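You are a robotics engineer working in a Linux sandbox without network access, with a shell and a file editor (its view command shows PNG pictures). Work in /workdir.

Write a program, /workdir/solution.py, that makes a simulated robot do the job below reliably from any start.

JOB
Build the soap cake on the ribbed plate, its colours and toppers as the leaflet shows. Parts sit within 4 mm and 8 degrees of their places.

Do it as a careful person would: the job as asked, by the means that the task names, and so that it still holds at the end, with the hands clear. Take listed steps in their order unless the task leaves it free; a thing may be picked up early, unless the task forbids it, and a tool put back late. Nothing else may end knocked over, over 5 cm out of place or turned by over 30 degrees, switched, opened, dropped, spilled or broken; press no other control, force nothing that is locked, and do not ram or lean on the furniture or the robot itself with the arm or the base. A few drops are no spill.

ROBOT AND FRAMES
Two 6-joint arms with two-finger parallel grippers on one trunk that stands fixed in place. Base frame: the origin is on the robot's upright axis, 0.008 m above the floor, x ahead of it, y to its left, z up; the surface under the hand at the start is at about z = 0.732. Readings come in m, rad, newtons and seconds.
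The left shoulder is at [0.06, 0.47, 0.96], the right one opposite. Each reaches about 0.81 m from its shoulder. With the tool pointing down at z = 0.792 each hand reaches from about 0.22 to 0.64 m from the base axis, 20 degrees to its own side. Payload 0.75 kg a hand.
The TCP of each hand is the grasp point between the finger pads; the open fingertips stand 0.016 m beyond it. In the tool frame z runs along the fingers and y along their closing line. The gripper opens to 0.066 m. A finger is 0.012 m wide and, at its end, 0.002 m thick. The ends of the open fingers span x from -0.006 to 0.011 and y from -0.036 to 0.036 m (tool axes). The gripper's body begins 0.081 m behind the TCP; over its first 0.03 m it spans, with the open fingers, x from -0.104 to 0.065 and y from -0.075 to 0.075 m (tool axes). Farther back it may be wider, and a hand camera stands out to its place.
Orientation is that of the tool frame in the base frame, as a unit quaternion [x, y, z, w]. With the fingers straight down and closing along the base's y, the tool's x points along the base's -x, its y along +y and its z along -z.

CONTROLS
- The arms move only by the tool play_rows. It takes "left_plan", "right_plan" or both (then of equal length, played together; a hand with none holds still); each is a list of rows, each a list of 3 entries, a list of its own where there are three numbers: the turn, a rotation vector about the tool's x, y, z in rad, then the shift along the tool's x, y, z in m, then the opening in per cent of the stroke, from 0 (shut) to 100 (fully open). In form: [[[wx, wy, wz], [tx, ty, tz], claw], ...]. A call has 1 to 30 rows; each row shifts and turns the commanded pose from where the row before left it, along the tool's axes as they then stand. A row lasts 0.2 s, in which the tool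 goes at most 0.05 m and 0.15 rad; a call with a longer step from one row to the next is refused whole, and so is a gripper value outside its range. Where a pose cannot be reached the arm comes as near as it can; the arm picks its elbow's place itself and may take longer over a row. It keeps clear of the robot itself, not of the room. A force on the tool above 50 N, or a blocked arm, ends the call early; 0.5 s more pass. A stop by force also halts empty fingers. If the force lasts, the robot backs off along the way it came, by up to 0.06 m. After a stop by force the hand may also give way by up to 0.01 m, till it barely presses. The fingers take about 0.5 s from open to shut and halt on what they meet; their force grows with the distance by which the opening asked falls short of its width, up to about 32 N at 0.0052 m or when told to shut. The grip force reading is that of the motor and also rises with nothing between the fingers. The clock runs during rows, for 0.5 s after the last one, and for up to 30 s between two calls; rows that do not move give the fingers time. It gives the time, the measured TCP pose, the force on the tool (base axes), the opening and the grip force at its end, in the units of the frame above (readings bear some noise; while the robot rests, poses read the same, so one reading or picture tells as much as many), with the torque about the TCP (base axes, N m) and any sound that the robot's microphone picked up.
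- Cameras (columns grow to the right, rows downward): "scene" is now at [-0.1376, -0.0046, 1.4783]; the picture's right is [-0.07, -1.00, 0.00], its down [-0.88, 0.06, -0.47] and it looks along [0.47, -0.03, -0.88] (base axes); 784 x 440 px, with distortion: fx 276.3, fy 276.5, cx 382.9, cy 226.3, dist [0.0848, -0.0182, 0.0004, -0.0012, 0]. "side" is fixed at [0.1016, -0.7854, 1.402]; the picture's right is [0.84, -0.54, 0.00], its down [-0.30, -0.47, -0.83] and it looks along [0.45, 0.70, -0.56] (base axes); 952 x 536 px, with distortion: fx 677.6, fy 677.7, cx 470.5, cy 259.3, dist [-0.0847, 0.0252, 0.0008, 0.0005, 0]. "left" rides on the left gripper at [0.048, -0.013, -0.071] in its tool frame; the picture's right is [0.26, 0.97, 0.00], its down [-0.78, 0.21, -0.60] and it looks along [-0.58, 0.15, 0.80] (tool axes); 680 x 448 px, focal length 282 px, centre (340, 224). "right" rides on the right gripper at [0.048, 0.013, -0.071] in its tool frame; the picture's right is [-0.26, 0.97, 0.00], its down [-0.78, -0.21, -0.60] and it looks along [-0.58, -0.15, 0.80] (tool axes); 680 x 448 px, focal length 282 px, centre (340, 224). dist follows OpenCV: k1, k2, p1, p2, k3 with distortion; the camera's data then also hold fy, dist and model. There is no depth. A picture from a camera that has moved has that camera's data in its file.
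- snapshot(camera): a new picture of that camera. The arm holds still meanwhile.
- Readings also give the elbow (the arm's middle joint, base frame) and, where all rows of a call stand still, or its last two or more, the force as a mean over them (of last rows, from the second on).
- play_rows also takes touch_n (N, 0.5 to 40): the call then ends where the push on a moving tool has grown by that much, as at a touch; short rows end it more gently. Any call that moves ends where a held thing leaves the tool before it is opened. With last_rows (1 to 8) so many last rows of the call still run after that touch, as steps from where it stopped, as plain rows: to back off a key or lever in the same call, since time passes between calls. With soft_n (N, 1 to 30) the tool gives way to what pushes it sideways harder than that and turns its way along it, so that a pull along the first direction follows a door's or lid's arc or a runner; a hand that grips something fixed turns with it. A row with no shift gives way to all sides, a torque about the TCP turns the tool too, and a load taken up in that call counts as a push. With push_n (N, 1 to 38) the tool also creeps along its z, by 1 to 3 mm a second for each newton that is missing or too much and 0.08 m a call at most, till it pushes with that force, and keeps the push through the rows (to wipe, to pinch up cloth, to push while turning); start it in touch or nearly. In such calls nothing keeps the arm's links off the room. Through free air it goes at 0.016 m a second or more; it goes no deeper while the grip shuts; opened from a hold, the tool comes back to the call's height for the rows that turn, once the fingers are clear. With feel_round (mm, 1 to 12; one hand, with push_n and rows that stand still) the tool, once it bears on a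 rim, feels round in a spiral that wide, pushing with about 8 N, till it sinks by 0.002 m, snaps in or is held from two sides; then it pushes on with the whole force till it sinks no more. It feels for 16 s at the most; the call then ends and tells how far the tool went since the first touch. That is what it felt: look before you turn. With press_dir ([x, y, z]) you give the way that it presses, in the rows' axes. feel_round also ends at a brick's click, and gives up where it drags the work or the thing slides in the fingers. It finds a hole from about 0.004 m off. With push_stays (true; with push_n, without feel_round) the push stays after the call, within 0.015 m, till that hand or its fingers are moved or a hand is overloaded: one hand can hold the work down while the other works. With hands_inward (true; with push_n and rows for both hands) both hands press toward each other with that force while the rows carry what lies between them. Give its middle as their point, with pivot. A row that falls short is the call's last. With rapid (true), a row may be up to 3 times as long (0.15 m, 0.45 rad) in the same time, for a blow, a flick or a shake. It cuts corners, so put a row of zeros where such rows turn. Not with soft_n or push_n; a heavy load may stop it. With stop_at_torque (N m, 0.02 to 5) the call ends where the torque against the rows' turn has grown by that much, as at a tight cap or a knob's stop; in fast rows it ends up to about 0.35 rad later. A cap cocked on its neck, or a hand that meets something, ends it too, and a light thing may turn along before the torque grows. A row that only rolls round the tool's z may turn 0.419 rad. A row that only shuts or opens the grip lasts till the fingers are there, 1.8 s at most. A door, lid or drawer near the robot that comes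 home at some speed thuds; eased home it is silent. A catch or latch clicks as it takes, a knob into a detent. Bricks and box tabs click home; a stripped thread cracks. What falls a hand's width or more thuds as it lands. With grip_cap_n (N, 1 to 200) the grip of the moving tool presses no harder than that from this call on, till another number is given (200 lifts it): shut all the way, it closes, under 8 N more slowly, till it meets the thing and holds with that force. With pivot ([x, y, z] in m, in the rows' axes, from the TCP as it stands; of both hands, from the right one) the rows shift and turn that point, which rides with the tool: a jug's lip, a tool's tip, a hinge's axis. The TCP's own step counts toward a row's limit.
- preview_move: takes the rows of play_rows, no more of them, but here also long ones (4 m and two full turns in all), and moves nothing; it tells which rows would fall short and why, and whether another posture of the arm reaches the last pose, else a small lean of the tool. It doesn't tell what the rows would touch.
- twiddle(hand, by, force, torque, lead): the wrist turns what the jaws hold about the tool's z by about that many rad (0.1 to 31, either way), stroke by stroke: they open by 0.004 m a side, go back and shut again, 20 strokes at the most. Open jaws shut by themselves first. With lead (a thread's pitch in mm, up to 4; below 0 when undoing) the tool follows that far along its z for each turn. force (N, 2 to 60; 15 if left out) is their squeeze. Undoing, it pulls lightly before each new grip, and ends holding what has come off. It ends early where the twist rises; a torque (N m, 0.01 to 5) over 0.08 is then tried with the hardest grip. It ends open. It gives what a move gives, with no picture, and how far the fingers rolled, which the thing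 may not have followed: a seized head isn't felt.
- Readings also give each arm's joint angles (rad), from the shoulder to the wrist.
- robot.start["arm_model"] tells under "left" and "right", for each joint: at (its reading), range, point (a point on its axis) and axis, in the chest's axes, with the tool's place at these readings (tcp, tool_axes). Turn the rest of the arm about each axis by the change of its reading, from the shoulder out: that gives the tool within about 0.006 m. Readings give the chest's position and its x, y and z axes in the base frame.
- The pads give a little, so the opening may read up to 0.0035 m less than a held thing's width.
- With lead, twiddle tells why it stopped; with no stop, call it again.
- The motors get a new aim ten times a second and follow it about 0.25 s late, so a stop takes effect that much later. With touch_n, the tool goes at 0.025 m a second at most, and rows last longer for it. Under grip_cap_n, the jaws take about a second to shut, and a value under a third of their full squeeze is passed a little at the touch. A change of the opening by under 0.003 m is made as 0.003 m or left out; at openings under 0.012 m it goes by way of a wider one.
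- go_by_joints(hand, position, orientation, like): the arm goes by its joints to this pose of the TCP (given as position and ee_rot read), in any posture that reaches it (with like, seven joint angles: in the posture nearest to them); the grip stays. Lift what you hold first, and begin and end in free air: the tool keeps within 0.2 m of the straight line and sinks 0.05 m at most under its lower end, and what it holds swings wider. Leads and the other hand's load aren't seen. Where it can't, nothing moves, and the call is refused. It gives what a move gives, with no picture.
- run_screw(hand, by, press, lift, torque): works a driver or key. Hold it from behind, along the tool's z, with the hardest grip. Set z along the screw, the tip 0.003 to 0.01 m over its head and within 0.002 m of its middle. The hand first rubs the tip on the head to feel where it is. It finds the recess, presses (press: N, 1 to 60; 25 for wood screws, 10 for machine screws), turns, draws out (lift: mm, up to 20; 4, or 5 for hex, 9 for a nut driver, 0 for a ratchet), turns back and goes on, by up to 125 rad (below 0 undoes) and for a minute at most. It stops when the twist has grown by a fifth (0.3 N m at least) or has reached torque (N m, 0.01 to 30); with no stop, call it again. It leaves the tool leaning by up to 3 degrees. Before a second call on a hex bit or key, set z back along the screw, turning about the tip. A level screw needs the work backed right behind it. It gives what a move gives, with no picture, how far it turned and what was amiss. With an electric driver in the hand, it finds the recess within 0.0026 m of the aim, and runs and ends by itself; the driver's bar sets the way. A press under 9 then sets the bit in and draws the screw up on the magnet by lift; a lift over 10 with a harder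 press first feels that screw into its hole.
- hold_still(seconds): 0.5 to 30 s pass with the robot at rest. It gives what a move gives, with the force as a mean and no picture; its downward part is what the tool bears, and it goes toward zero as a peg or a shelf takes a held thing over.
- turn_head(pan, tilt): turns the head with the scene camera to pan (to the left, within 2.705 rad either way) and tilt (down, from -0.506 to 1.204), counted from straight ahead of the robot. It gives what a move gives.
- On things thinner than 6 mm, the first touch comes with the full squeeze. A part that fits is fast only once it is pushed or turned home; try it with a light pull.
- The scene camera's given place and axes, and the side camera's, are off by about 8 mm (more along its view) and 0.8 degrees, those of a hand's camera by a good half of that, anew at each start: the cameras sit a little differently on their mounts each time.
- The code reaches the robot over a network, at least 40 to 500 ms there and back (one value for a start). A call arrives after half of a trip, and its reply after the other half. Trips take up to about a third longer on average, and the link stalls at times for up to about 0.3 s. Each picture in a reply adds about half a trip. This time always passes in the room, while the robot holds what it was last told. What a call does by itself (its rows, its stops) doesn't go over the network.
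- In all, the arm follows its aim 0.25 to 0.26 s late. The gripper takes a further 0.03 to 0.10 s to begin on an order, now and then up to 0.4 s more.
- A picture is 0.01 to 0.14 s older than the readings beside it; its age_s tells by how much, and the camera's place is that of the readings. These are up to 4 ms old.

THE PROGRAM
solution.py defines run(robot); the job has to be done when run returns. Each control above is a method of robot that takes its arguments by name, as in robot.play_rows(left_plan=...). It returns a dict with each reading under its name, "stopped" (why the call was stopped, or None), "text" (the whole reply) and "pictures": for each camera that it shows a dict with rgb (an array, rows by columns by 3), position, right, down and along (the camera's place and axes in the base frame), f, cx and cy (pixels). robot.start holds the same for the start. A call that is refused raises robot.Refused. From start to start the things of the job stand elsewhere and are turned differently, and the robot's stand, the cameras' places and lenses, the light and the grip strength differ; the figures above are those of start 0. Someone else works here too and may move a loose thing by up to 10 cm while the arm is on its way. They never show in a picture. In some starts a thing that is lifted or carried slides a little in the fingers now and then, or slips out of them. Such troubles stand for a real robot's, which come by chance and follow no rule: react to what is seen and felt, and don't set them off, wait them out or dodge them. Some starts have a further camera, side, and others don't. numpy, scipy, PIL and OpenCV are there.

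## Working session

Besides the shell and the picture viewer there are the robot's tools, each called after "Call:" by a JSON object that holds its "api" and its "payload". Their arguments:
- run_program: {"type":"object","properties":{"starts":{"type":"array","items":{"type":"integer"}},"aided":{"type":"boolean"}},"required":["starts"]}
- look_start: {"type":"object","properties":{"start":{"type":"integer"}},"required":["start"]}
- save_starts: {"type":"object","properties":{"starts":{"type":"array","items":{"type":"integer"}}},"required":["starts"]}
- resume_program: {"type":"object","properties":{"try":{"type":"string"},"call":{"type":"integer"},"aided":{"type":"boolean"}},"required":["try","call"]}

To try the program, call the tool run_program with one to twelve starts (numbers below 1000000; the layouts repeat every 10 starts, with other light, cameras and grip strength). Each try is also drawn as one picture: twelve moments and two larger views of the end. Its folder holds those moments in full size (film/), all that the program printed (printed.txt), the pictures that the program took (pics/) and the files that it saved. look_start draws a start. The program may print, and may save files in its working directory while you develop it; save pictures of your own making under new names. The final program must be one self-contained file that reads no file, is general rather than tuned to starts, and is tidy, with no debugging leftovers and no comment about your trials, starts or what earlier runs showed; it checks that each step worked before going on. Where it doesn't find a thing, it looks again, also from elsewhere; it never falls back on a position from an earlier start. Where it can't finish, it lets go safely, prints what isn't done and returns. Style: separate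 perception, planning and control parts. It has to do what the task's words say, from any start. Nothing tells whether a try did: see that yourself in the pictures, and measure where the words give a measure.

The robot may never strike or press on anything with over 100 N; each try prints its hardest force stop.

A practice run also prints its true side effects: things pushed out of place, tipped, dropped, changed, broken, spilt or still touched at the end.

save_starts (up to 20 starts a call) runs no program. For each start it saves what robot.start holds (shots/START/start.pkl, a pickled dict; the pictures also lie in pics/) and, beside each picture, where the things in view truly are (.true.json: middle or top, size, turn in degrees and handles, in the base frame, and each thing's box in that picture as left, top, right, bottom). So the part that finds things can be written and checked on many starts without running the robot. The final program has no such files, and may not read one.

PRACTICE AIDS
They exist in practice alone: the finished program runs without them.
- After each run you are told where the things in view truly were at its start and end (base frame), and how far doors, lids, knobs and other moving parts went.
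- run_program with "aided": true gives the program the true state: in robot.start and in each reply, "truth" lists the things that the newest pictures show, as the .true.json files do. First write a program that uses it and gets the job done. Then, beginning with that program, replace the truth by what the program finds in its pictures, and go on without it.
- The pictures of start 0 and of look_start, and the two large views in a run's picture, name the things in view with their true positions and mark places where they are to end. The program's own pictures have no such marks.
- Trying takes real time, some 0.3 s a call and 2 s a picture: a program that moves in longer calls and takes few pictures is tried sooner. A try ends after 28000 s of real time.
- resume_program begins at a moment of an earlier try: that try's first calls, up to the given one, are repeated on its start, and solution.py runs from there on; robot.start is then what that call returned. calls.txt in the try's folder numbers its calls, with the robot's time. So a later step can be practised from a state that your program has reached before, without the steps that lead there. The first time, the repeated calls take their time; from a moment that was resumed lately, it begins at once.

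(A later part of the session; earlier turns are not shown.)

```bash
cd /workdir && cat src/30_fitting.py src/35_calibration.py
```

```text
# =============================================================================
# Perception: pictures, and laying shapes on them
# =============================================================================

COLOURS = {  # hue in degrees, and the range of saturation, under white light
    "white": (40, 0, 0.03), "pink": (338, 0.2, 0.33), "red": (350, 0.5, 0.75),
    "purple": (258, 0.22, 0.42), "yellow": (50, 0.4, 0.65), "green": (90, 0.23, 0.42),
    "brown": (18, 0.24, 0.42), "wood": (34, 0.32, 0.45),
}


def tint_of(rgb):
    """Hue and saturation as one complex number."""
    return (rgb @ np.exp(2j * np.pi / 3 * np.arange(3)).astype(np.complex64)) / (rgb.max(-1) + 6)


def unlikeness(tint, hue, least, most):
    aligned = tint * np.complex64(np.exp(-1j * hue * DEG))
    return np.abs(aligned - aligned.real.clip(least, most))


def camera_pose(picture):
    pose = shift(picture["position"])
    axes = np.column_stack([picture["right"], picture["down"], picture["along"]])
    pose[:3, :3] = Rotation.from_matrix(axes).as_matrix()
    return pose


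class Camera:
    """A camera without distortion in a known pose; a hand's camera unless told otherwise."""

    def __init__(self, pose, f=282, centre=(340, 224), size=(680, 448), fingers=None):
        self.pose, self.f, self.centre, self.size = pose, f, np.subtract(centre, 0.5), np.array(size)
        self.fingers = [fingers] if fingers else []

    @property
    def eye(self):
        return self.pose[:3, 3]

    def project(self, points):
        local = (points - self.eye) @ self.pose[:3, :3]
        return local[..., :2] / np.maximum(local[..., 2:], 2 * MM) * self.f + self.centre

    def rays(self, pixels):
        flat = (np.asarray(pixels, float) - self.centre) / self.f
        return flat @ self.pose[:3, :2].T + self.pose[:3, 2]

    def on_level(self, pixels, height):
        rays = self.rays(pixels)
        return self.eye + rays * (height - self.eye[2]) / np.minimum(rays[..., 2:], -1e-3)

    def frames(self, pixels, border=3):
        return ((pixels > border) & (pixels < self.size - 1 - border)).all(-1)

    def shows(self, points, others=(), margin=2 * MM):
        shown = self.frames(self.project(points))
        for other in [*self.fingers, *others]:
            shown[shown] = ~other.hides(self.eye, points[shown], margin)
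        return shown


class View(Camera):
    """A picture, freed of distortion and colour cast."""

    def __init__(self, picture, pose, light=None, fingers=None):
        self.raw = np.asarray(picture["rgb"])
        super().__init__(pose, picture["f"], (picture["cx"], picture["cy"]), self.raw.shape[1::-1],
                         fingers)
        if "dist" in picture:
            lens, plain = (np.array([[self.f, 0, self.centre[0]], [0, fy, self.centre[1]],
                                     [0, 0, 1]]) for fy in (picture["fy"], self.f))
            self.raw = cv2.undistort(self.raw, lens, np.array(picture["dist"]), None, plain)
        if light is not None:
            self.balance(light)

    def balance(self, light):
        """Light is how white things and the table look to this camera."""
        self.light = white, table = np.array(light, np.float32)
        gains = white.max() / white
        self.rgb = cv2.GaussianBlur(np.minimum(self.raw * gains, 255), (0, 0), 0.7)
        tint = tint_of(table * gains)
        self.colours = {**COLOURS, "table": (np.angle(tint) / DEG, abs(tint), 2 * abs(tint))}

    def raw_at(self, points):
        column, row = self.project(points[self.shows(points, margin=6 * MM)]).round().astype(int).T
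        return cv2.blur(self.raw, (3, 3))[row, column].astype(float)

    @cached_property
    def labels(self):
        """Where each colour shows; a pixel between two colours counts for both."""
        tint = tint_of(self.rgb)
        unlike = np.array([unlikeness(tint, *look) for look in self.colours.values()])
        likely = unlike <= unlike.min(0) + 0.04 * (abs(tint) > 0.22)
        level = self.rgb.max(2)
        table = np.median(np.r_[level[likely[-1]], 150])
        clear = (level * (1 + 2 * abs(tint)) > 0.5 * table) & ~self.mask(self.fingers)
        return dict(zip(self.colours, likely & clear))

    def sample(self, pixels):
        pixels = pixels.astype(np.float32).reshape(len(pixels), -1, 2)
        return cv2.remap(self.rgb, pixels, None, cv2.INTER_CUBIC, borderMode=cv2.BORDER_REPLICATE)

    def outlines(self, thing):
        return [cv2.convexHull(self.project(carry(thing.pose, solid.corners)).astype(np.float32))
                for solid in thing.shape.solids]

    def mask(self, things, grow=0):
        mask = np.zeros(self.size[::-1], np.uint8)
        for thing in things:
            if ((thing.corners - self.eye) @ self.pose[:3, 2]).max() > 10 * MM:
                for outline in self.outlines(thing):
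                    cv2.fillConvexPoly(mask, outline.round().astype(np.int32), 1)
        return cv2.dilate(mask, None, iterations=grow) > 0


def measure_light(views, middle, radius):
    """How white things and the table look, from a stretch of table that has the plate in it."""
    spots = np.random.default_rng(0).uniform(-radius, radius, (6000, 3)) * [1, 1, 0] + middle
    seen = np.vstack([view.raw_at(spots) for view in views])
    clipped = seen.max(1) > 242
    if np.count_nonzero(~clipped) < 300:
        raise Trouble("the table is out of view")
    seen, glare = seen[~clipped], min(clipped.mean(), 0.45)
    level, blue = seen.min(1), (seen[:, 2] - seen[:, 0]) / (seen.max(1) + 20)
    table = np.median(seen[blue >= np.percentile(blue, 40)], axis=0)
    # Under glare only the plate's shaded parts tell, and they are duller than its blue ribs.
    pale = level >= np.interp(0.67 - 0.4 * glare, [0, 1], [table.min(), np.percentile(level, 99)])
    return np.median(seen[pale & (blue <= np.percentile(blue[pale], 60 - 80 * glare))], axis=0), table


def doubt(tilt, yaw, across, up):
    """Covariance of a pose, from degrees and millimetres."""
    return np.diag(np.r_[np.array([tilt, tilt, yaw]) * DEG, np.array([across, across, up]) * MM]) ** 2


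def find_edges(view, pixels, normals, signs, colour, reach):
    """How far along each normal the wanted edge lies, in pixels; NaN where there is none."""
    steps = np.arange(-np.ceil(reach.max()) - 2, np.ceil(reach.max()) + 2.1, 0.5)
    line = view.sample(pixels[:, None] + normals[:, None] * steps[:, None]).clip(0)
    change = line[:, 2:] - line[:, :-2]
    slope = length(change - 0.6 * change.mean(2, keepdims=True))
    before, peak, after = slope[:, 2:-4], slope[:, 3:-3], slope[:, 4:-2]
    look = view.colours[colour]
    like = (1 - unlikeness(tint_of(line), *look) / (0.25 + 0.5 * look[1])).clip(0)
    inner, outer, light = like[:, :-8], like[:, 8:], np.log(line.max(2) + 10)
    paint, darker = (inner - outer - 0.15) * inner, light[:, :-8] - light[:, 8:]
    contrast = np.choose(signs[:, None], [paint, darker - 0.08, (inner + outer > 1.5) * (peak - 2.0),
                                          np.maximum(paint, (abs(darker) - 0.08) * inner ** 2),
                                          np.maximum(paint, (darker - 0.12) * inner ** 2 / 2)])
    steps = steps[4:-4]
    score = np.sqrt(contrast.clip(0) * peak) * (peak >= before) * (peak > after)
    score *= (1.5 - (steps / reach[:, None]) ** 2) * (np.abs(steps) <= reach[:, None])
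    best = np.arange(len(pixels)), score.argmax(1)
    bend = np.minimum(before[best] - 2 * peak[best] + after[best], -1e-6)
    offset = steps[best[1]] + 0.25 * (before[best] - after[best]) / bend
    return np.where(score[best] > 0, offset, np.nan)


def match_edges(view, thing, others, reach):
    """Points on a thing's edges, with their pull on it, their miss and its usual size."""
    edges = thing.shape.edges_from(carry(inv(thing.pose), view.eye))
    points = carry(thing.pose, edges["point"])
    nearer = points + 3 * MM * unit(view.eye - points)
    shown = view.shows(nearer, [other for other in others if other is not thing], 1.0 * MM)
    edges, points = edges[shown], points[shown]
    if not shown.any():
        return points, points, np.zeros(0), np.zeros(0), np.zeros(0)
    pixels = view.project(points)
    along, outward = (view.project(carry(thing.pose, edges["point"] + 1e-4 * unit(edges[way])))
                      - pixels for way in ("along", "outward"))
    normals = unit(along[:, ::-1] * [1, -1])
    normals *= np.where((normals * outward).sum(1, keepdims=True) < 0, -1, 1)
    zoom = view.f / ((points - view.eye) @ view.pose[:3, 2])
    noise = np.hypot(0.35, edges["rough"] * zoom)
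    if thing.shape.name in HEADS and thing.seen_from < 0.3:
        for other in [*view.fingers, *others]:
            if other.colour == thing.colour and other is not thing:
                edges["sign"][other.hides(view.eye, points + unit(points - view.eye), 0)] = FAINT
    miss = find_edges(view, pixels, normals, edges["sign"], thing.colour, reach + 2 * noise)
    recede = -(normals * (pixels - view.centre)).sum(1) / view.f
    pull = np.column_stack([normals, recede]) @ view.pose[:3, :3].T * zoom[:, None]
    return points, pull, miss, noise, edges["sign"]


@dataclass
class Fit:
    shown: int              # edge points in view
    count: int              # how many of them lie on an edge of the picture
    closeness: float        # their share, weighted by how well they do, to choose between like poses
    hole: float             # their share for the hole's rim alone; 1 if it is out of view
    doubt: np.ndarray

    @property
    def support(self):
        return self.count / self.shown

    @property
    def good(self):
        return self.support > 0.55 and self.count >= 12


def fit(views, things, others, prior, reach=6):
    """Move things, as one body, till their edges lie on those of the pictures."""
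    pivot, poses = things[0].centre, [thing.pose for thing in things]
    stiffness, moved = inv(prior), np.zeros(6)
    for reach in np.r_[np.geomspace(reach, 1.5, 3 + int(reach) // 3), 1.5]:
        matches = [match_edges(view, thing, others, reach) for view in views for thing in things]
        points, pull, miss, noise, signs = (np.concatenate(part) for part in zip(*matches))
        rates = np.hstack([np.cross(points - pivot - moved[3:], pull), pull])
        found, miss, step = np.isfinite(miss), np.nan_to_num(miss), np.zeros(6)
        for _ in range(4):
            rest = (miss - rates @ step) / (0.4 * reach + 2 * noise)
            weighted = rates.T * found / (2 * noise * (1 + rest ** 2)) ** 2
            sureness = weighted @ rates + stiffness
            step = np.linalg.solve(sureness, weighted @ miss - stiffness @ moved)
        moved += step
        for thing, pose in zip(things, poses):
            thing.pose = about(pivot, twist(moved)) @ pose
    close = found * (1 - ((miss - rates @ step) / (0.5 + 2 * noise)) ** 2).clip(0)
    close, rim = close[signs != CREASE], close[signs == SHADE] > 0
    shown = max(len(close), 1)
    return Fit(shown, np.count_nonzero(close), close.sum() / shown,
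               rim.mean() if len(rim) > 5 else 1.0, inv(sureness))


def best_fit(views, things, others, guesses, prior, reach, enough=0.55, plenty=0.8):
    """Fit from several guesses, each a move with a weight; tells whether any of them matched."""
    before = best = [thing.pose for thing in things]
    best_worth = 0
    for move, weight in guesses:
        for thing, pose in zip(things, before):
            thing.pose = move @ pose
        result = fit(views, things, others, prior, reach)
        if result.support > enough and result.count >= 12 and weight * result.closeness > best_worth:
            best, best_worth = [thing.pose for thing in things], weight * result.closeness
            if weight * result.support > plenty:
                break
    for thing, pose in zip(things, best):
        thing.pose = pose
    return best_worth > 0


def slide(view, thing, evidence, reach):
    """Where near its place in the picture a thing's silhouette covers the evidence best.

    Evidence is 1 for the thing's colour, -1 for the table and 0 for what tells nothing.
    Gives the pixel of the thing's centre, and a score of at most 1.
    """
    outlines = view.outlines(thing)
    low, high = np.vstack(outlines).min((0, 1)), np.vstack(outlines).max((0, 1))
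    zoom = 32 / np.sqrt(np.prod(high - low))
    inside = np.zeros(np.ceil((high - low) * zoom + 12).astype(int)[::-1], np.float32)
    for outline in outlines:
        cv2.fillConvexPoly(inside, (((outline - low) * zoom + 6) * 16).astype(np.int32), 1, shift=4)
    around = cv2.dilate(inside, None, iterations=5) - cv2.dilate(inside, None)
    room = int(reach * zoom) + 1
    crop = np.column_stack([np.eye(2) * zoom, 6 + room - low * zoom])
    patch = cv2.warpAffine(evidence, crop, [n + 2 * room for n in inside.shape[::-1]])
    scores = (cv2.matchTemplate(patch, inside, cv2.TM_CCORR)
              - cv2.matchTemplate(patch.clip(0), around, cv2.TM_CCORR))
    _, score, _, best = cv2.minMaxLoc(scores)
    return view.project(thing.centre) + (np.array(best) - room) / zoom, score / inside.sum()


# =============================================================================
# Perception: where the hands truly are
# =============================================================================

@dataclass
class Sighting:
    """The plate, or the hand's own fingers, as a hand camera saw it in one posture."""
    model: ArmModel
    q: np.ndarray
    view: View
    thing: Thing
    doubt: np.ndarray

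    def __post_init__(self):
        self.in_camera = inv(self.view.pose) @ self.thing.pose
        self.weight = np.linalg.cholesky(inv(self.doubt)).T
        self.torque = self.model.gravity(self.q)


def plate_evidence(view, plate):
    rib = int(6 * MM * view.f / length(plate.centre - view.eye)) + 1
    white = cv2.morphologyEx(view.labels["white"].astype(np.float32), cv2.MORPH_CLOSE, None,
                             iterations=rib)
    return white - (1 - white) * view.labels["table"]


def sight_plate(model, q, view, plate):
    """Find the plate in a picture whose camera may be turned by some degrees."""
    evidence, tries = plate_evidence(view, plate), []
    for farther in (0, -0.07, 0.07):
        thing = Thing(plate.shape, "white", shift((plate.centre - view.eye) * farther) @ plate.pose)
        for reach in (55, 15):
            ray = view.rays(slide(view, thing, evidence, reach)[0])
            thing.pose = about(view.eye, swing(thing.centre - view.eye, ray)) @ thing.pose
        fit([view], [thing], [], doubt(3, 8, 10, 10), 12)
        tries.append((fit([view], [thing], [], doubt(8, 8, 30, 30), 5), thing))
    result, thing = max(tries, key=lambda pair: pair[0].count)
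    if result.good and result.count > 150:
        return Sighting(model, q, view, thing, result.doubt + doubt(0.1, 0.1, 0.4, 0.4))
    return None


def sight_fingers(model, q, view):
    shape = view.fingers.pop().shape
    view.pose = model.camera(q)
    thing = Thing(shape, "white", model.tool(q))
    result = fit([view], [thing], [], doubt(0.4, 0.8, 2, 2), 10)
    if result.good:
        return Sighting(model, q, view, thing, result.doubt + doubt(0.2, 0.2, 0.15, 0.3))
    return None


def calibrate(models, sightings, plate_pose):
    """Set the arms' errors; give the plate's pose, the kit's scale and each sighting's misfit."""
    first_guess = np.r_[plate_pose[:3, 3], heading(plate_pose[:, 0]), 1]

    def unpack(x):
        *place, yaw, scale = first_guess + x[:5] * [0.05, 0.05, 0.03, 0.3, 0.08]
        errors = dict(zip(models, x[5:].reshape(len(models), -1) * ERROR_SPREAD))
        return shift(place) @ turn(2, yaw), scale, errors

    def misfits(x):
        plate, scale, errors = unpack(x)
        seen, wanted = [], []
        for sighting in sightings:
            model, relative = sighting.model, sighting.in_camera.copy()
            if sighting.thing.shape.name == "plate":
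                relative[:3, 3] *= scale
                seen.append(model.camera(sighting.q, errors[model], sighting.torque) @ relative)
                wanted.append(plate)
            else:
                seen.append(sighting.thing.pose @ model.camera_in_tool(errors[model]) @ relative)
                wanted.append(sighting.thing.pose)
        seen, wanted = np.array(seen), np.array(wanted)
        turns = Rotation.from_matrix((seen @ inv(wanted))[:, :3, :3]).as_rotvec()
        misses = np.hstack([turns, (seen - wanted)[:, :3, 3]])
        return np.array([sighting.weight @ miss for sighting, miss in zip(sightings, misses)])

    x, trust = np.zeros(5 + len(models) * len(ERROR_SPREAD)), 1
    for _ in range(3):
        x = least_squares(lambda x: np.r_[(misfits(x) * trust).ravel(), x], x, method="lm",
                          ftol=1e-3).x
        trust = 1 / np.hypot(1, length(misfits(x))[:, None] / 5)
    plate, scale, errors = unpack(x)
    for model in models:
        model.errors = errors[model]
    return plate, scale, length(misfits(x))


def aim_error(view, seen, true, factor):
    """Correction of a camera's pose, from a point that truly lies `factor` times as far as seen."""
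    seen, true = carry(inv(view.pose), np.array([seen, true]))
    return shift(true) @ swing(seen, true) @ shift(-seen * factor)
```

```bash
cd /workdir && cat src/40_survey.py
```

```text
# =============================================================================
# Perception: what lies where
# =============================================================================

PARTS = {"pink": ["wedge", "rose"], "purple": ["wedge"], "yellow": ["wedge"], "green": ["wedge"],
         "brown": ["core"], "red": ["berry"], "white": ["swirl"]}
RACKS = ["rack of 4", "rack of 5"]
KINDS = {"wood": RACKS, **PARTS}
WORK_AREA = np.array([[0.12, -0.9], [1.05, 0.9]])
WORK_MIDDLE = np.array([0.48, 0, 0.735])    # roughly; the true level is measured


def blobs(mask, least=6):
    """Patches of a mask, the largest first, each as its pixels."""
    count, index, stats, _ = cv2.connectedComponentsWithStats(mask.astype(np.uint8))
    for number in sorted(range(1, count), key=lambda n: -stats[n, 4]):
        left, top, width, height, area = stats[number]
        if area >= least:
            patch = index[top:top + height, left:left + width] == number
            yield np.argwhere(patch)[:, ::-1] + [left, top]


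def table_outline(view):
    table = cv2.morphologyEx(view.labels["table"].astype(np.uint8), cv2.MORPH_OPEN, None)
    return cv2.convexHull(next(blobs(table), np.zeros((1, 2))).astype(np.int32))[:, 0]


def covered_table(view):
    """Where something stands before the table, within the table's outline."""
    within = cv2.fillConvexPoly(np.zeros(view.size[::-1], np.uint8), table_outline(view), 1)
    return cv2.erode(within, None, iterations=3) > view.labels["table"]


def move_to_pixel(thing, view, pixel):
    thing.pose = shift(view.on_level(pixel, thing.centre[2]) - thing.centre) @ thing.pose


def stand_on(thing, eye, level):
    """Give a thing of unknown size the size at which it stands on the table; returns the factor."""
    factor = (eye[2] - level) / (eye[2] - thing.pose[2, 3])
    thing.shape = thing.shape.scaled(factor)
    thing.pose = shift((thing.pose[:3, 3] - eye) * (factor - 1)) @ thing.pose
    return factor


def find_leaflet(view, level):
    """The leaflet, from the largest notch in the table's outline."""
    white = cv2.morphologyEx(view.labels["white"].astype(np.uint8), cv2.MORPH_CLOSE, None)
    sheets = cv2.morphologyEx(white * covered_table(view), cv2.MORPH_OPEN, None)
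    for pixels in islice(blobs(sheets, 300), 3):
        def border(axis, pick, keep):
            at = np.unique(pixels[:, axis])[keep]
            return siegelslopes([pick(pixels[pixels[:, axis] == a, 1 - axis]) for a in at], at)

        slope, start = border(0, max, slice(5, -5))
        sides = border(1, min, slice(1, -3)), border(1, max, slice(1, -3))
        ends = [np.linalg.solve([[-slope, 1], [1, -lean]], [start, at]) for lean, at in sides]
        left, right = view.on_level(np.add(ends, [[-0.5, 0.5], [0.5, 0.5]]), level)
        if 0.28 < length(left - right) < 0.65:
            pose = shift((left + right) / 2) @ turn(2, heading(left - right) - np.pi / 2)
            leaflet = Thing(leaflet_shape(length(left - right)), "white", pose)
            if fit([view], [leaflet], [], doubt(0.2, 1, 5, 1), 5).count > 40:
                return leaflet
    return None


def rest_doubt(thing, level, height):
    """How far off the pose of a part at rest may be."""
    lying = thing.shape.name in HEADS and tilt_of(thing.pose) > 20 * DEG
    perched = thing.corners[:, 2].min() > level + 4 * MM
    return doubt(8 if perched else 4 if lying else 0.3, 12, 5, 4 if perched else height)


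def find_in_hand(view, part, tool, others):
    """Fit a held part, which may have slid or swung between the fingers; tells if it is there."""
    axes = np.kron(np.eye(2), tool[:3, :3])
    prior = axes @ np.diag([1.5 * DEG, 3 * DEG, 2 * DEG, 1 * MM, 1 * MM, 1 * MM]) ** 2 @ axes.T
    across, guesses = unit(np.cross(tool[:3, 1], part.pose[:3, 2])), []
    cants = (0, -12, 12, -24, 24) if part.shape.name in HEADS else (0,)
    for drop, angle, cant in product((0, 5, 11), (0, -15, 15, -35, 35), cants):
        swung = twist(np.r_[(angle * tool[:3, 1] + cant * across) * DEG, 0, 0, 0])
        guesses.append((about(carry(tool, PAD), swung) @ shift(-drop * MM * Z),
                        0.9 ** np.count_nonzero([drop, angle, cant])))
    return best_fit([view], [part], others, guesses, prior, 9)


class World:
    """All that is known of the table."""

    def __init__(self):
        self.scale, self.level = 1.0, WORK_MIDDLE[2]
        self.shapes = kit_shapes(self.scale)
        self.plate = Thing(self.shapes["plate"], "white", shift(WORK_MIDDLE))
        self.leaflet = None
        self.table = None       # corners of the part of the table top that the head sees
        self.loose = []         # parts that are not yet in their places, and the racks
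        self.held = []          # the part in a hand, if there is one
        self.built = {}         # the part in each filled place
        self.unsure = set()     # places that need a look to tell whether they are well filled
        self.refuted = []       # parts that a close look has shown not to be there

    def rescale(self, factor):
        self.scale *= factor
        self.shapes = kit_shapes(self.scale)
        self.plate.shape = self.shapes["plate"]

    @property
    def cake(self):
        return [self.plate, *self.built.values()]

    @property
    def things(self):
        return [*self.cake, *self.loose, *self.held] + ([self.leaflet] if self.leaflet else [])

    def table_spots(self, spacing, inset=0.05):
        """A grid of points on the table top."""
        spots = np.array(list(product(*(np.arange(*span, spacing) for span in WORK_AREA.T),
                                      [self.level])))
        edges = ConvexHull(self.table[:, :2]).equations
        return spots[(spots[:, :2] @ edges[:, :2].T + edges[:, 2]).max(1) < -inset]

    def others(self, thing):
        return [other for other in self.things if other is not thing]

    def parts(self, kind):
        return [thing for thing in self.loose if thing.kind == kind]

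    def on_cake(self, part):
        return length((part.centre - self.plate.centre)[:2]) < self.plate.shape.radius

    def forget(self, thing):
        self.loose = [other for other in self.loose if other is not thing]

    def below(self, place):
        """The place of the part that carries a topper."""
        return next(other for other in self.built if other.slot == place.slot and other.name not in HEADS)

    def seat(self, place):
        """The pose of a part that sits in its place."""
        size = self.scale * MM
        if place.name in HEADS:
            carrier = self.built[self.below(place)]
            return carrier.pose @ shift((carrier.shape.height - PEG["height"] * size) * Z)
        floor = self.plate.pose @ shift(PLATE["floor"] * size * Z)
        if place.name == "wedge":
            return floor @ turn(2, place.slot * np.pi / 4) @ shift(WEDGE["hole_at"] * size * X)
        return floor

    def vacate(self, place):
        """Count a place as not filled, and so the topper's place above it."""
        for other in [*self.built, *self.unsure]:
            if other == place or other.slot == place.slot and other.name in HEADS:
                self.built.pop(other, None)
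                self.unsure.discard(other)

    def move_cake(self, plate_pose):
        move = plate_pose @ inv(self.plate.pose)
        for thing in self.cake:
            thing.pose = move @ thing.pose

    def level_cake(self):
        self.move_cake(at_rest(self.plate.shape, self.plate.pose, self.level))

    def fit_cake(self, view, guesses, prior, reach, **limits):
        before, firm = self.plate.pose, [thing for thing in self.cake if thing.shape.name not in HEADS]
        found = best_fit([view], firm, self.things, guesses, prior, reach, **limits)
        for topper in set(self.cake) - set(firm):
            topper.pose = self.plate.pose @ inv(before) @ topper.pose
        return found

    def track_cake(self, view):
        """Measure the cake in a close look; tells whether it is about where it was."""
        guesses = [(np.eye(4), 1)] + [(shift(5 * MM * way), 0.95) for way in ring(6)]
        return self.fit_cake(view, guesses, doubt(0.3, 1.5, 2, 2), 9)

    def find_cake(self, view, height_doubt=3):
        """Look for the plate, with what stands on it, anywhere in a picture."""
        before, evidence = self.plate.pose, plate_evidence(view, self.plate)
        for part in self.built.values():
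            evidence[view.labels[part.colour]] = 1
        evidence[(evidence > 0) & ~covered_table(view) | view.mask([self.leaflet])] = 0
        whole = Shape("cake", [Solid(carry(inv(before), thing.corners)) for thing in self.cake], [])
        probe = Thing(whole, "white", before)
        for reach in (250, 20):
            move_to_pixel(probe, view, slide(view, probe, evidence, reach)[0])
        guesses = [(probe.pose @ turn(2, yaw) @ inv(before), 0.95 + 0.05 * np.cos(yaw))
                   for yaw in np.arange(0, 360 if self.built else 45, 11.25) * DEG]
        found = self.fit_cake(view, guesses, doubt(0.5, 8, 15, height_doubt), 7, enough=0.35, plenty=1)
        if not self.built:
            yaw = heading(self.plate.pose[:, 0])
            self.move_cake(self.plate.pose @ turn(2, wrap(yaw, np.pi / 4) - yaw))
        return found

    def judge(self, view, place):
        """Whether a close look shows a place well filled; None if it shows too little of it."""
        seat = self.seat(place)
        part = Thing(self.shapes[place.name], place.colour, seat, length(seat[:3, 3] - view.eye))
        others = [thing for thing in self.things
                  if thing.kind != place.kind or length(thing.centre - part.centre) > 0.02]
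        result = fit([view], [part], others, doubt(3, 3, 2, 2), 8)
        miss = untwist(inv(seat) @ least_move(part.shape, seat, part.pose) @ seat)
        if result.shown < 22:
            return None
        if not (result.good and length(miss[3:]) < 3.5 * MM
                and length(miss[:3]) < (7 if place.name in HEADS else 4.5) * DEG):
            return False
        part.pose = seat
        fit([view], [part], others, doubt(0.3, 2, 1.5, 0.3), 8)
        self.loose = [thing for thing in self.loose if thing in others]
        self.built[place] = part
        self.unsure.discard(place)
        return True

    def grounds(self, view, pixel, above):
        """Heights of the surfaces on which a thing seen at this pixel could stand."""
        spot = view.on_level(pixel, self.level + above)
        inside = (spot[:2] > WORK_AREA[0]).all() and (spot[:2] < WORK_AREA[1]).all()
        levels = [self.level] if inside and view.shows(spot[None], self.things, -MM)[0] else []
        for thing in self.things:
            if thing is not self.leaflet and thing.shape.name not in HEADS:
                top = thing.corners[:, 2].max()
                spot = view.on_level(pixel, top + above)
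                if (thing.distance(spot - (above + 2 * MM) * Z) < 3 * MM
                        and view.shows(spot[None], self.things, -MM)[0]
                        and all(abs(top - level) > 4 * MM for level in levels)):
                    levels.append(top)
        return levels

    def recognise(self, view, colour, pixels, evidence):
        """The thing that explains a patch of colour best, if any does."""
        middle, guesses, breadth = pixels.mean(0), [], 3 if len(pixels) > 1500 else 1
        for name in KINDS[colour]:
            shape = self.shapes[name]
            for level in self.grounds(view, middle, shape.height * 0.45):
                spot = view.on_level(middle, level + shape.height * 0.45)
                zoom = view.f / ((spot - view.eye) @ view.pose[:3, 2])
                if not 0.4 < len(pixels) / (shape.radius * shape.height * zoom ** 2) < 15:
                    continue
                reach = np.ptp(pixels, axis=0).max() / 2 + 3
                for face, poses in enumerate(shape.rests(36 if name in RACKS else 18)):
                    things = [Thing(shape, colour, shift([*spot[:2], level]) @ pose) for pose in poses]
                    slid = [(*slide(view, thing, evidence, reach), face, thing) for thing in things]
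                    guesses += sorted(slid, key=lambda guess: -guess[1])[:(1 if face else 3) * breadth]
        enough = max([0.45] + [score - 0.2 for _, score, _, _ in guesses])
        best, best_worth = None, 0
        for pixel, score, face, thing in guesses:
            if score >= enough:
                move_to_pixel(thing, view, pixel)
                reach = 5 * MM * view.f / length(thing.centre - view.eye)
                if breadth > 1:
                    pixel, score = slide(view, thing, evidence, 2 * reach)
                    move_to_pixel(thing, view, pixel)
                result = self.settle(view, thing, reach)
                worth = result.closeness + score + 0.3 * result.hole + 0.5 * thing.seen_from * (face == 0)
                worth -= 0.1 * (thing.corners[:, 2].min() > self.level + 5 * MM)
                framed = view.frames(view.project(thing.corners)).mean()
                if result.good and worth > best_worth and framed > (0.9 if thing.shape.name in HEADS else 0.6):
                    best, best_worth = thing, worth
        return best

    def settle(self, view, thing, reach):
        """Fit a thing that lies at rest, letting it tilt only where the picture asks for that."""
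        if thing.shape.name in RACKS and not view.fingers:
            result = fit([view], [thing], self.things, doubt(0.3, 5, 20, 20), reach + 4)
            stand_on(thing, view.eye, self.level)
        else:
            result = fit([view], [thing], self.things, rest_doubt(thing, self.level, 1.2), reach + 2)
        thing.seen_from = length(thing.centre - view.eye)
        return result

    def presence(self, view, thing):
        """Share of a thing's place in the picture that has its colour; None if it is hidden."""
        corners = thing.shape.solids[0].corners
        mix = np.random.default_rng(0).dirichlet(np.full(len(corners), 2 / len(corners)), 60)
        points = carry(thing.pose, mix @ corners)
        points = points[view.shows(points, self.others(thing), 0)]
        column, row = view.project(points).round().astype(int).T
        counts = {colour: label[row, column].sum() for colour, label in view.labels.items()}
        return counts[thing.colour] / sum(counts.values()) if sum(counts.values()) > 40 else None

    def find_again(self, views, part):
        """A part as the last of some close looks shows it; the others settle how a topper lies."""
        self.forget(part)
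        self.review(views[-1])
        found = [thing for thing in self.parts(part.kind) if length(thing.centre - part.centre) < 0.04]
        if not found:
            self.refuted.append(part)
            raise Trouble(f"the {part.shape.name} is not where it was seen")
        part = min(found, key=lambda thing: length(thing.centre - part.centre))
        if len(views) > 1 and part.shape.name in HEADS:
            ground = np.r_[part.centre[:2], part.corners[:, 2].min()]
            guesses = [(shift(ground) @ pose @ inv(part.pose), 1) for pose in np.vstack(part.shape.rests(18))]
            best_fit(views, [part], self.things, guesses, doubt(3, 12, 5, 2), 10, plenty=1)
            part.pose = at_rest(part.shape, part.pose, ground[2])
        return part

    def review(self, view):
        """Check the known things against a picture, and add those that are new in it."""
        doubtful = []
        for thing in self.loose:
            presence, distance = self.presence(view, thing), length(thing.centre - view.eye)
            if presence is None or distance > (0.35 if view.fingers else 2):
                continue
            if presence < 0.25:
                self.forget(thing)
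            elif presence < 0.6 or distance < max(thing.seen_from, 0.22):
                kept = replace(thing)
                result = self.settle(view, thing, 5 * MM * view.f / distance)
                if result.support < 0.75 or result.hole < 0.4 or kept.seen_from > 0.4 > distance:
                    self.forget(thing)
                    doubtful.append(thing if result.good else kept)
        self.discover(view)
        self.loose += [thing for thing in doubtful
                       if not any(other.colour == thing.colour and other.distance(thing.centre) < 0.01
                                  for other in self.loose)]

    def discover(self, view):
        explained = view.mask(self.things, grow=1) & view.labels["white"]
        for colour in KINDS:
            alike = [thing for thing in self.things if thing.colour == colour]
            explained |= view.mask(alike, grow=1) & view.labels[colour]
        for colour in PARTS if view.fingers else KINDS:
            fresh = view.labels[colour] & ~explained
            fresh = cv2.morphologyEx(fresh.astype(np.uint8), cv2.MORPH_OPEN, None)
            bridged = cv2.dilate(fresh * np.uint8(colour != "white"), None, iterations=6)
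            for pixels in blobs(fresh | (bridged & view.labels["white"]), 9):
                for _ in range(3):
                    pixels = pixels[fresh[pixels[:, 1], pixels[:, 0]] > 0]
                    evidence = fresh.astype(np.float32) - view.labels["table"]
                    thing = len(pixels) >= 9 and self.recognise(view, colour, pixels, evidence)
                    if not thing:
                        break
                    explained |= view.mask([thing], grow=2) & view.labels[colour]
                    fresh[explained] = 0
                    self.add(thing, view)

    def add(self, thing, view):
        """Take in a newly seen thing, unless a closer look has shown otherwise."""
        rivals = [other for other in self.things
                  if min(other.distance(thing.centre), thing.distance(other.centre)) < 3 * MM]
        refuted = any(other.kind == thing.kind and length(other.centre - thing.centre) < 0.012
                      for other in self.refuted)
        if thing.seen_from > 0.45 and (view.fingers or refuted):
            return
        if all(other in self.loose and other.shape.name not in RACKS
               and other.seen_from > 0.8 * thing.seen_from for other in rivals):
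            self.loose = [other for other in self.loose if other not in rivals] + [thing]
```

```bash
cd /workdir && cat src/60_control.py src/70_scouting.py
```

```text
# =============================================================================
# Control: moving the arms and the head
# =============================================================================

class Lag:
    """Learns how far beyond its goal each joint has to be commanded.

    That is the sum of a drifting offset, a share of the joint's load, and its friction.
    """
    NOISE = np.array([1.7, 3.5, 3, 3, 3, 3]) * 1e-3

    def __init__(self):
        self.terms = np.transpose([[0, -7, 0, 0, 0, 0], [0, -2, -2, 0, 0, 0],
                                   [1.5, 15, 5, 1, 1, 1]]) * 1e-3
        spread = np.transpose([[4, 6, 5, 4, 4, 4], [0, 1, 1.5, 0, 0, 0], [1, 4, 3, 1, 1, 1]]) * 1e-3
        self.doubt = spread[:, :, None] ** 2 * np.eye(3)

    def predict(self, torque, way):
        return self.terms[:, 0] + self.terms[:, 1] * torque + self.terms[:, 2] * way

    def learn(self, torque, way, lag, travelled):
        self.doubt[:, 0, 0] += 0.0007 ** 2 + 0.003 ** 2 * travelled
        causes = np.column_stack([np.ones(6), torque, way])
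        spread = np.einsum("jab,jb->ja", self.doubt, causes)
        gain = spread * ((np.abs(way) == 1) / ((spread * causes).sum(1) + self.NOISE ** 2))[:, None]
        self.terms += gain * (lag - self.predict(torque, way)).clip(-0.02, 0.02)[:, None]
        self.doubt -= gain[:, :, None] * spread[:, None]


class Arm:
    """One arm. Its poses are true ones; it works out what the motors have to be told."""

    def __init__(self, robot, side):
        self.robot, self.side = robot, side
        self.model, self.lag = ArmModel(side, robot.start), Lag()
        self.light = None                   # how its camera sees colours
        self.load = self.in_hand = None     # the held part, and its pose in the tool frame
        self.opening = STROKE
        self.read(robot.start)
        self.command, self.in_step, self.parked = self.q, False, False

    def read(self, reply):
        position, quaternion, joints, self.width = (
            reply[f"{self.side}_{name}"] for name in ("position", "ee_rot", "joint angles", "grip_width"))
        pose = shift(position)
        pose[:3, :3] = Rotation.from_quat(quaternion).as_matrix()
        self.update(self.model.sharpen(np.delete(joints, 2) * self.model.signs, pose, 2e-3, 3e-4))

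    def update(self, q):
        self.q, self.tool = q, self.model.tool(q)
        if self.load:
            self.load.pose = self.tool @ self.in_hand

    def look(self):
        picture = self.robot.snapshot(camera=self.side)["pictures"][self.side]
        self.update(self.model.sharpen(self.q, camera_pose(picture) @ inv(self.model.mount), 3e-4, 1e-4))
        fingers = Thing(fingers_shape(self.width), "white", self.tool)
        return View(picture, self.model.camera(self.q), self.light, fingers)

    def play(self, commands, **options):
        rows, claw = [], float(np.clip(100 * self.opening / STROKE, 0, 100))
        for command in np.clip(commands, JOINT_MIN, JOINT_MAX):
            stride = length((self.model.nominal(command) - self.model.nominal(self.command))[:3, 3])
            count = int(max(stride / 0.035, np.abs(command - self.command).sum() / 0.145)) + 2
            poses = np.array([self.model.nominal(q) for q in np.linspace(self.command, command, count)])
            steps = [untwist(step).tolist() for step in inv(poses[:-1]) @ poses[1:]]
            rows += [[step[:3], step[3:], claw] for step in steps]
            self.command = command
        rows += [[[0] * 3, [0] * 3, claw]] * 3      # time for the arm to come to rest
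        self.parked = False
        for first in range(0, len(rows), 30):
            reply = self.robot.play_rows(**{f"{self.side}_plan": rows[first:first + 30]}, **options)
            self.read(reply)
            if reply["stopped"]:
                self.command = self.q + self.lag.predict(self.model.gravity(self.q), 0)
                self.in_step = False
                raise Trouble(f"the {self.side} arm was stopped: {reply['stopped']}")

    def get_in_step(self):
        """Rows are relative, so the commanded pose has to be set anew once it is in doubt."""
        pose = self.model.nominal(self.command)
        with suppress(self.robot.Refused):
            reply = self.robot.go_by_joints(
                hand=self.side, position=pose[:3, 3].tolist(),
                orientation=Rotation.from_matrix(pose[:3, :3]).as_quat().tolist(),
                like=np.insert(self.command * self.model.signs, 2, 0).tolist())
            self.read(reply)
            self.in_step = not reply["stopped"]

    def follow(self, path, free=True):
        """Go through some postures; `free` tells that the hand touches nothing at the end."""
        start, way, commands = self.q, np.zeros(6), []
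        for before, q in zip([start, *path], path):
            way, torque = np.clip(way + (q - before) / 0.001, -1, 1), self.model.gravity(q)
            commands.append(q + self.lag.predict(torque, way))
        self.play(commands)
        if free:
            self.lag.learn(torque, way, self.command - self.q, length(self.q - start))
            self.in_step &= np.abs(self.q - path[-1]).max() < 0.03

    def line_to(self, tool, point=PAD):
        """Postures that take a point of the tool along a straight line."""
        spin = untwist(inv(self.tool) @ tool) * [1, 1, 1, 0, 0, 0]
        way = carry(tool, point) - carry(self.tool, point)
        path = [self.q]
        for share in np.linspace(0, 1, int(length(way) / (8 * MM) + length(spin) / 0.1) + 2)[1:]:
            pose = shift(share * way) @ self.tool @ about(point, twist(share * spin))
            path.append(self.model.solve(pose, path[-1], point))
        return path[1:]

    def glide(self, tool, point=PAD, free=True):
        self.follow(self.line_to(tool, point), free)

    def align(self, tool, point, tolerance, tries=5):
        """Glide, and correct till the point is in place; gives what it still misses by."""
        for _ in range(tries):
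            self.glide(tool, point)
            miss = carry(self.tool, point) - carry(tool, point)
            if length(miss * [1, 1, 0.4]) < tolerance:
                break
        return miss

    def rise(self, height):
        self.glide(shift(height * Z) @ self.tool)

    def grip(self):
        """Shut the fingers gently, then firmly."""
        self.opening = 0
        for force in (6, 20):
            self.play([self.command], grip_cap_n=force)

    def release(self):
        self.load, self.opening = None, opening_for(self.width, taking=False)
        self.play([self.command])


class Body:
    """Both arms and the head. One arm works at a time, and the other waits aside."""

    def __init__(self, robot, world):
        self.robot, self.world = robot, world
        self.arms = {side: Arm(robot, side) for side in ("left", "right")}
        self.models = [arm.model for arm in self.arms.values()]
        self.head_error = np.eye(4)

    def move(self, arm, q):
        load = carry(arm.in_hand, arm.load.shape.corners) if arm.load else ()
        arm.follow(route(arm.model, arm.q, q, max(arm.width, arm.opening),
                         self.world.others(arm.load), self.world.level, load))
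        if not arm.in_step:
            arm.get_in_step()

    def park(self, but=None):
        for arm in self.arms.values():
            if arm is not but and not arm.parked:
                spot = [0.27, 0.62 * arm.model.outward, self.world.level + 0.18]
                self.move(arm, arm.model.postures(tool_pose(spot, 0, 0)))
                arm.parked = True

    def travel(self, arm, q):
        self.park(but=arm)
        self.move(arm, q)

    def look_from(self, side, q):
        self.travel(self.arms[side], q)
        return self.arms[side].look()

    def overview(self, pan=0.0, tilt=0.85):
        """The head camera's view of the table, with both arms out of the way."""
        self.park()
        self.robot.turn_head(pan=pan, tilt=tilt)
        picture = self.robot.snapshot(camera="scene")["pictures"]["scene"]
        view = View(picture, camera_pose(picture) @ self.head_error)
        view.balance(measure_light([view], self.world.plate.centre, 0.26))
        return view


# =============================================================================
# Control: looking round
# =============================================================================

GAZES = [(0.0, 0.85), (0.15, 0.95), (-0.15, 0.75), (0.0, 1.05), (0.3, 0.8), (-0.3, 0.9)]


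class Scout:
    """Moves the cameras to find out what the job needs to know."""

    def __init__(self, body):
        self.body, self.world = body, body.world
        self.rng = np.random.default_rng(0)

    def get_bearings(self):
        """Find plate and leaflet, calibrate the arms on the plate, and take stock of the table."""
        for gaze in GAZES:
            if self.find_landmarks(self.body.overview(*gaze)) and self.calibrate_cameras(gaze):
                return
        raise Trouble("the plate and the leaflet were not found")

    def find_landmarks(self, view):
        world = self.world
        world.leaflet = find_leaflet(view, world.level)
        if not (world.leaflet and world.find_cake(view, height_doubt=25)):
            return False
        world.rescale(stand_on(world.plate, view.eye, world.level))
        return True

    def sight_plate_all_round(self, arm):
        plate, postures, views = self.world.plate, [], []
        for q in varied_viewpoints(arm.model, self.world, 10, self.rng):
            views.append(self.body.look_from(arm.side, q))
            postures.append(arm.q)
        arm.light = measure_light(views, plate.centre, 0.13)
        for q, view in zip(postures, views):
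            view.balance(arm.light)
            yield sight_plate(arm.model, q, view, plate)

    def calibrate_cameras(self, gaze):
        """Tells whether it worked; it does not if the plate was moved meanwhile."""
        body, world = self.body, self.world
        rough, sightings = world.plate.pose, []
        for arm in body.arms.values():
            own = list(filter(None, self.sight_plate_all_round(arm)))
            if len(own) < 7:
                return False
            sightings += own
        view = body.overview(*gaze)
        if not world.find_cake(view) or length((world.plate.pose - rough)[:2, 3]) > 5 * MM:
            return False
        pose = calibrate(body.models, sightings, rough)[0]
        sightings += filter(None, [sight_fingers(each.model, each.q, each.view) for each in sightings[::3]])
        pose, factor, misfits = calibrate(body.models, sightings, pose)
        error = aim_error(view, world.plate.pose[:3, 3], pose[:3, 3], factor)
        body.head_error, view.pose = body.head_error @ error, view.pose @ error
        world.rescale(factor)
        world.plate.pose, world.level = pose, pose[2, 3]
        world.leaflet, world.loose = find_leaflet(view, world.level), []
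        world.table = view.on_level(table_outline(view), world.level)
        world.review(view)
        return world.leaflet and np.percentile(misfits, 75) < 6

    def read_leaflet(self):
        """The steps of the leaflet, each as the places that it fills; two readings must agree."""
        world, readings = self.world, []
        reader = LeafletReader(world.leaflet)
        for _ in range(30):
            with suppress(Trouble):
                view = self.look_at(reader.targets(), 0.42, leans=(15, 60))
                reader.read(view, world.others(world.leaflet))
            if not reader.unread:
                steps, reader = reader.steps(), LeafletReader(world.leaflet)
                if steps and steps in readings:
                    return steps
                readings.append(steps)
        raise Trouble("the leaflet could not be read")

    def survey(self):
        """A new look at the whole table, after something was not as expected."""
        world, before = self.world, self.world.plate.pose
        for gaze in GAZES:
            view = self.body.overview(*gaze)
            if world.find_cake(view):
                change = untwist(inv(before) @ world.plate.pose)
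                if length(change[3:5]) < 5 * MM and abs(change[2]) < 5 * DEG:
                    world.move_cake(before)     # the hands' cameras have measured it more finely
                world.review(view)
                return view
        raise Trouble("the plate is not to be seen")

    def look_at(self, points, within, weights=1.0, leans=(0, 45)):
        """A hand's picture that shows as many of some points as can be."""
        viewpoint = best_viewpoint(self.body.models, self.world, points, weights * np.ones(len(points)),
                                   within, self.rng, leans)
        if not viewpoint:
            raise Trouble("no hand can look there")
        return self.body.look_from(*viewpoint)

    def examine(self, part):
        top = part.corners[part.corners[:, 2].argmax()] + 3 * MM * Z
        self.world.find_again([self.look_at(top[None], 0.26, leans=(0, 60))], part)

    def inspect(self):
        """Look at the unsure places till it is clear of each whether it is well filled."""
        world, verdicts = self.world, Counter()
        while world.unsure:
            places = sorted(world.unsure, key=lambda place: (place.name in HEADS, str(place)))
            tops = [carry(world.seat(place), np.array([0.02, 0, world.shapes[place.name].height + MM]))
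                    for place in places]
            view = self.look_at(np.array(tops), 0.25)
            if not world.track_cake(view):
                raise Trouble("the cake is not where it was")
            for place in filter(world.unsure.__contains__, places):
                verdicts[place, world.judge(view, place)] += 1
                if verdicts[place, None] > 6:
                    world.unsure.discard(place)
                if verdicts[place, False] > (2 if place in world.built else 0):
                    world.vacate(place)
                    world.review(view)

    def search(self, kind):
        """Look for a part with the head, then with the hands, first where the head cannot see."""
        world, overview = self.world, self.survey()
        spots = world.table_spots(0.025, inset=-0.06) + 0.015 * Z
        spots = spots[(PLATFORM.distance(spots) > 0.01) & (world.leaflet.distance(spots) > 0)]
        weights = np.where(overview.shows(spots, world.things, 12 * MM), 1.0, 3.0)
        for _ in range(16):
            if world.parts(kind):
                return
            view = self.look_at(spots, 0.33, weights)
            world.review(view)
            weights[view.shows(spots, world.things, 0) & (length(spots - view.eye) < 0.33)] *= 0.1
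        if not world.parts(kind):
            world.refuted.clear()
            raise Trouble("no {} {} is to be found".format(*kind))
```

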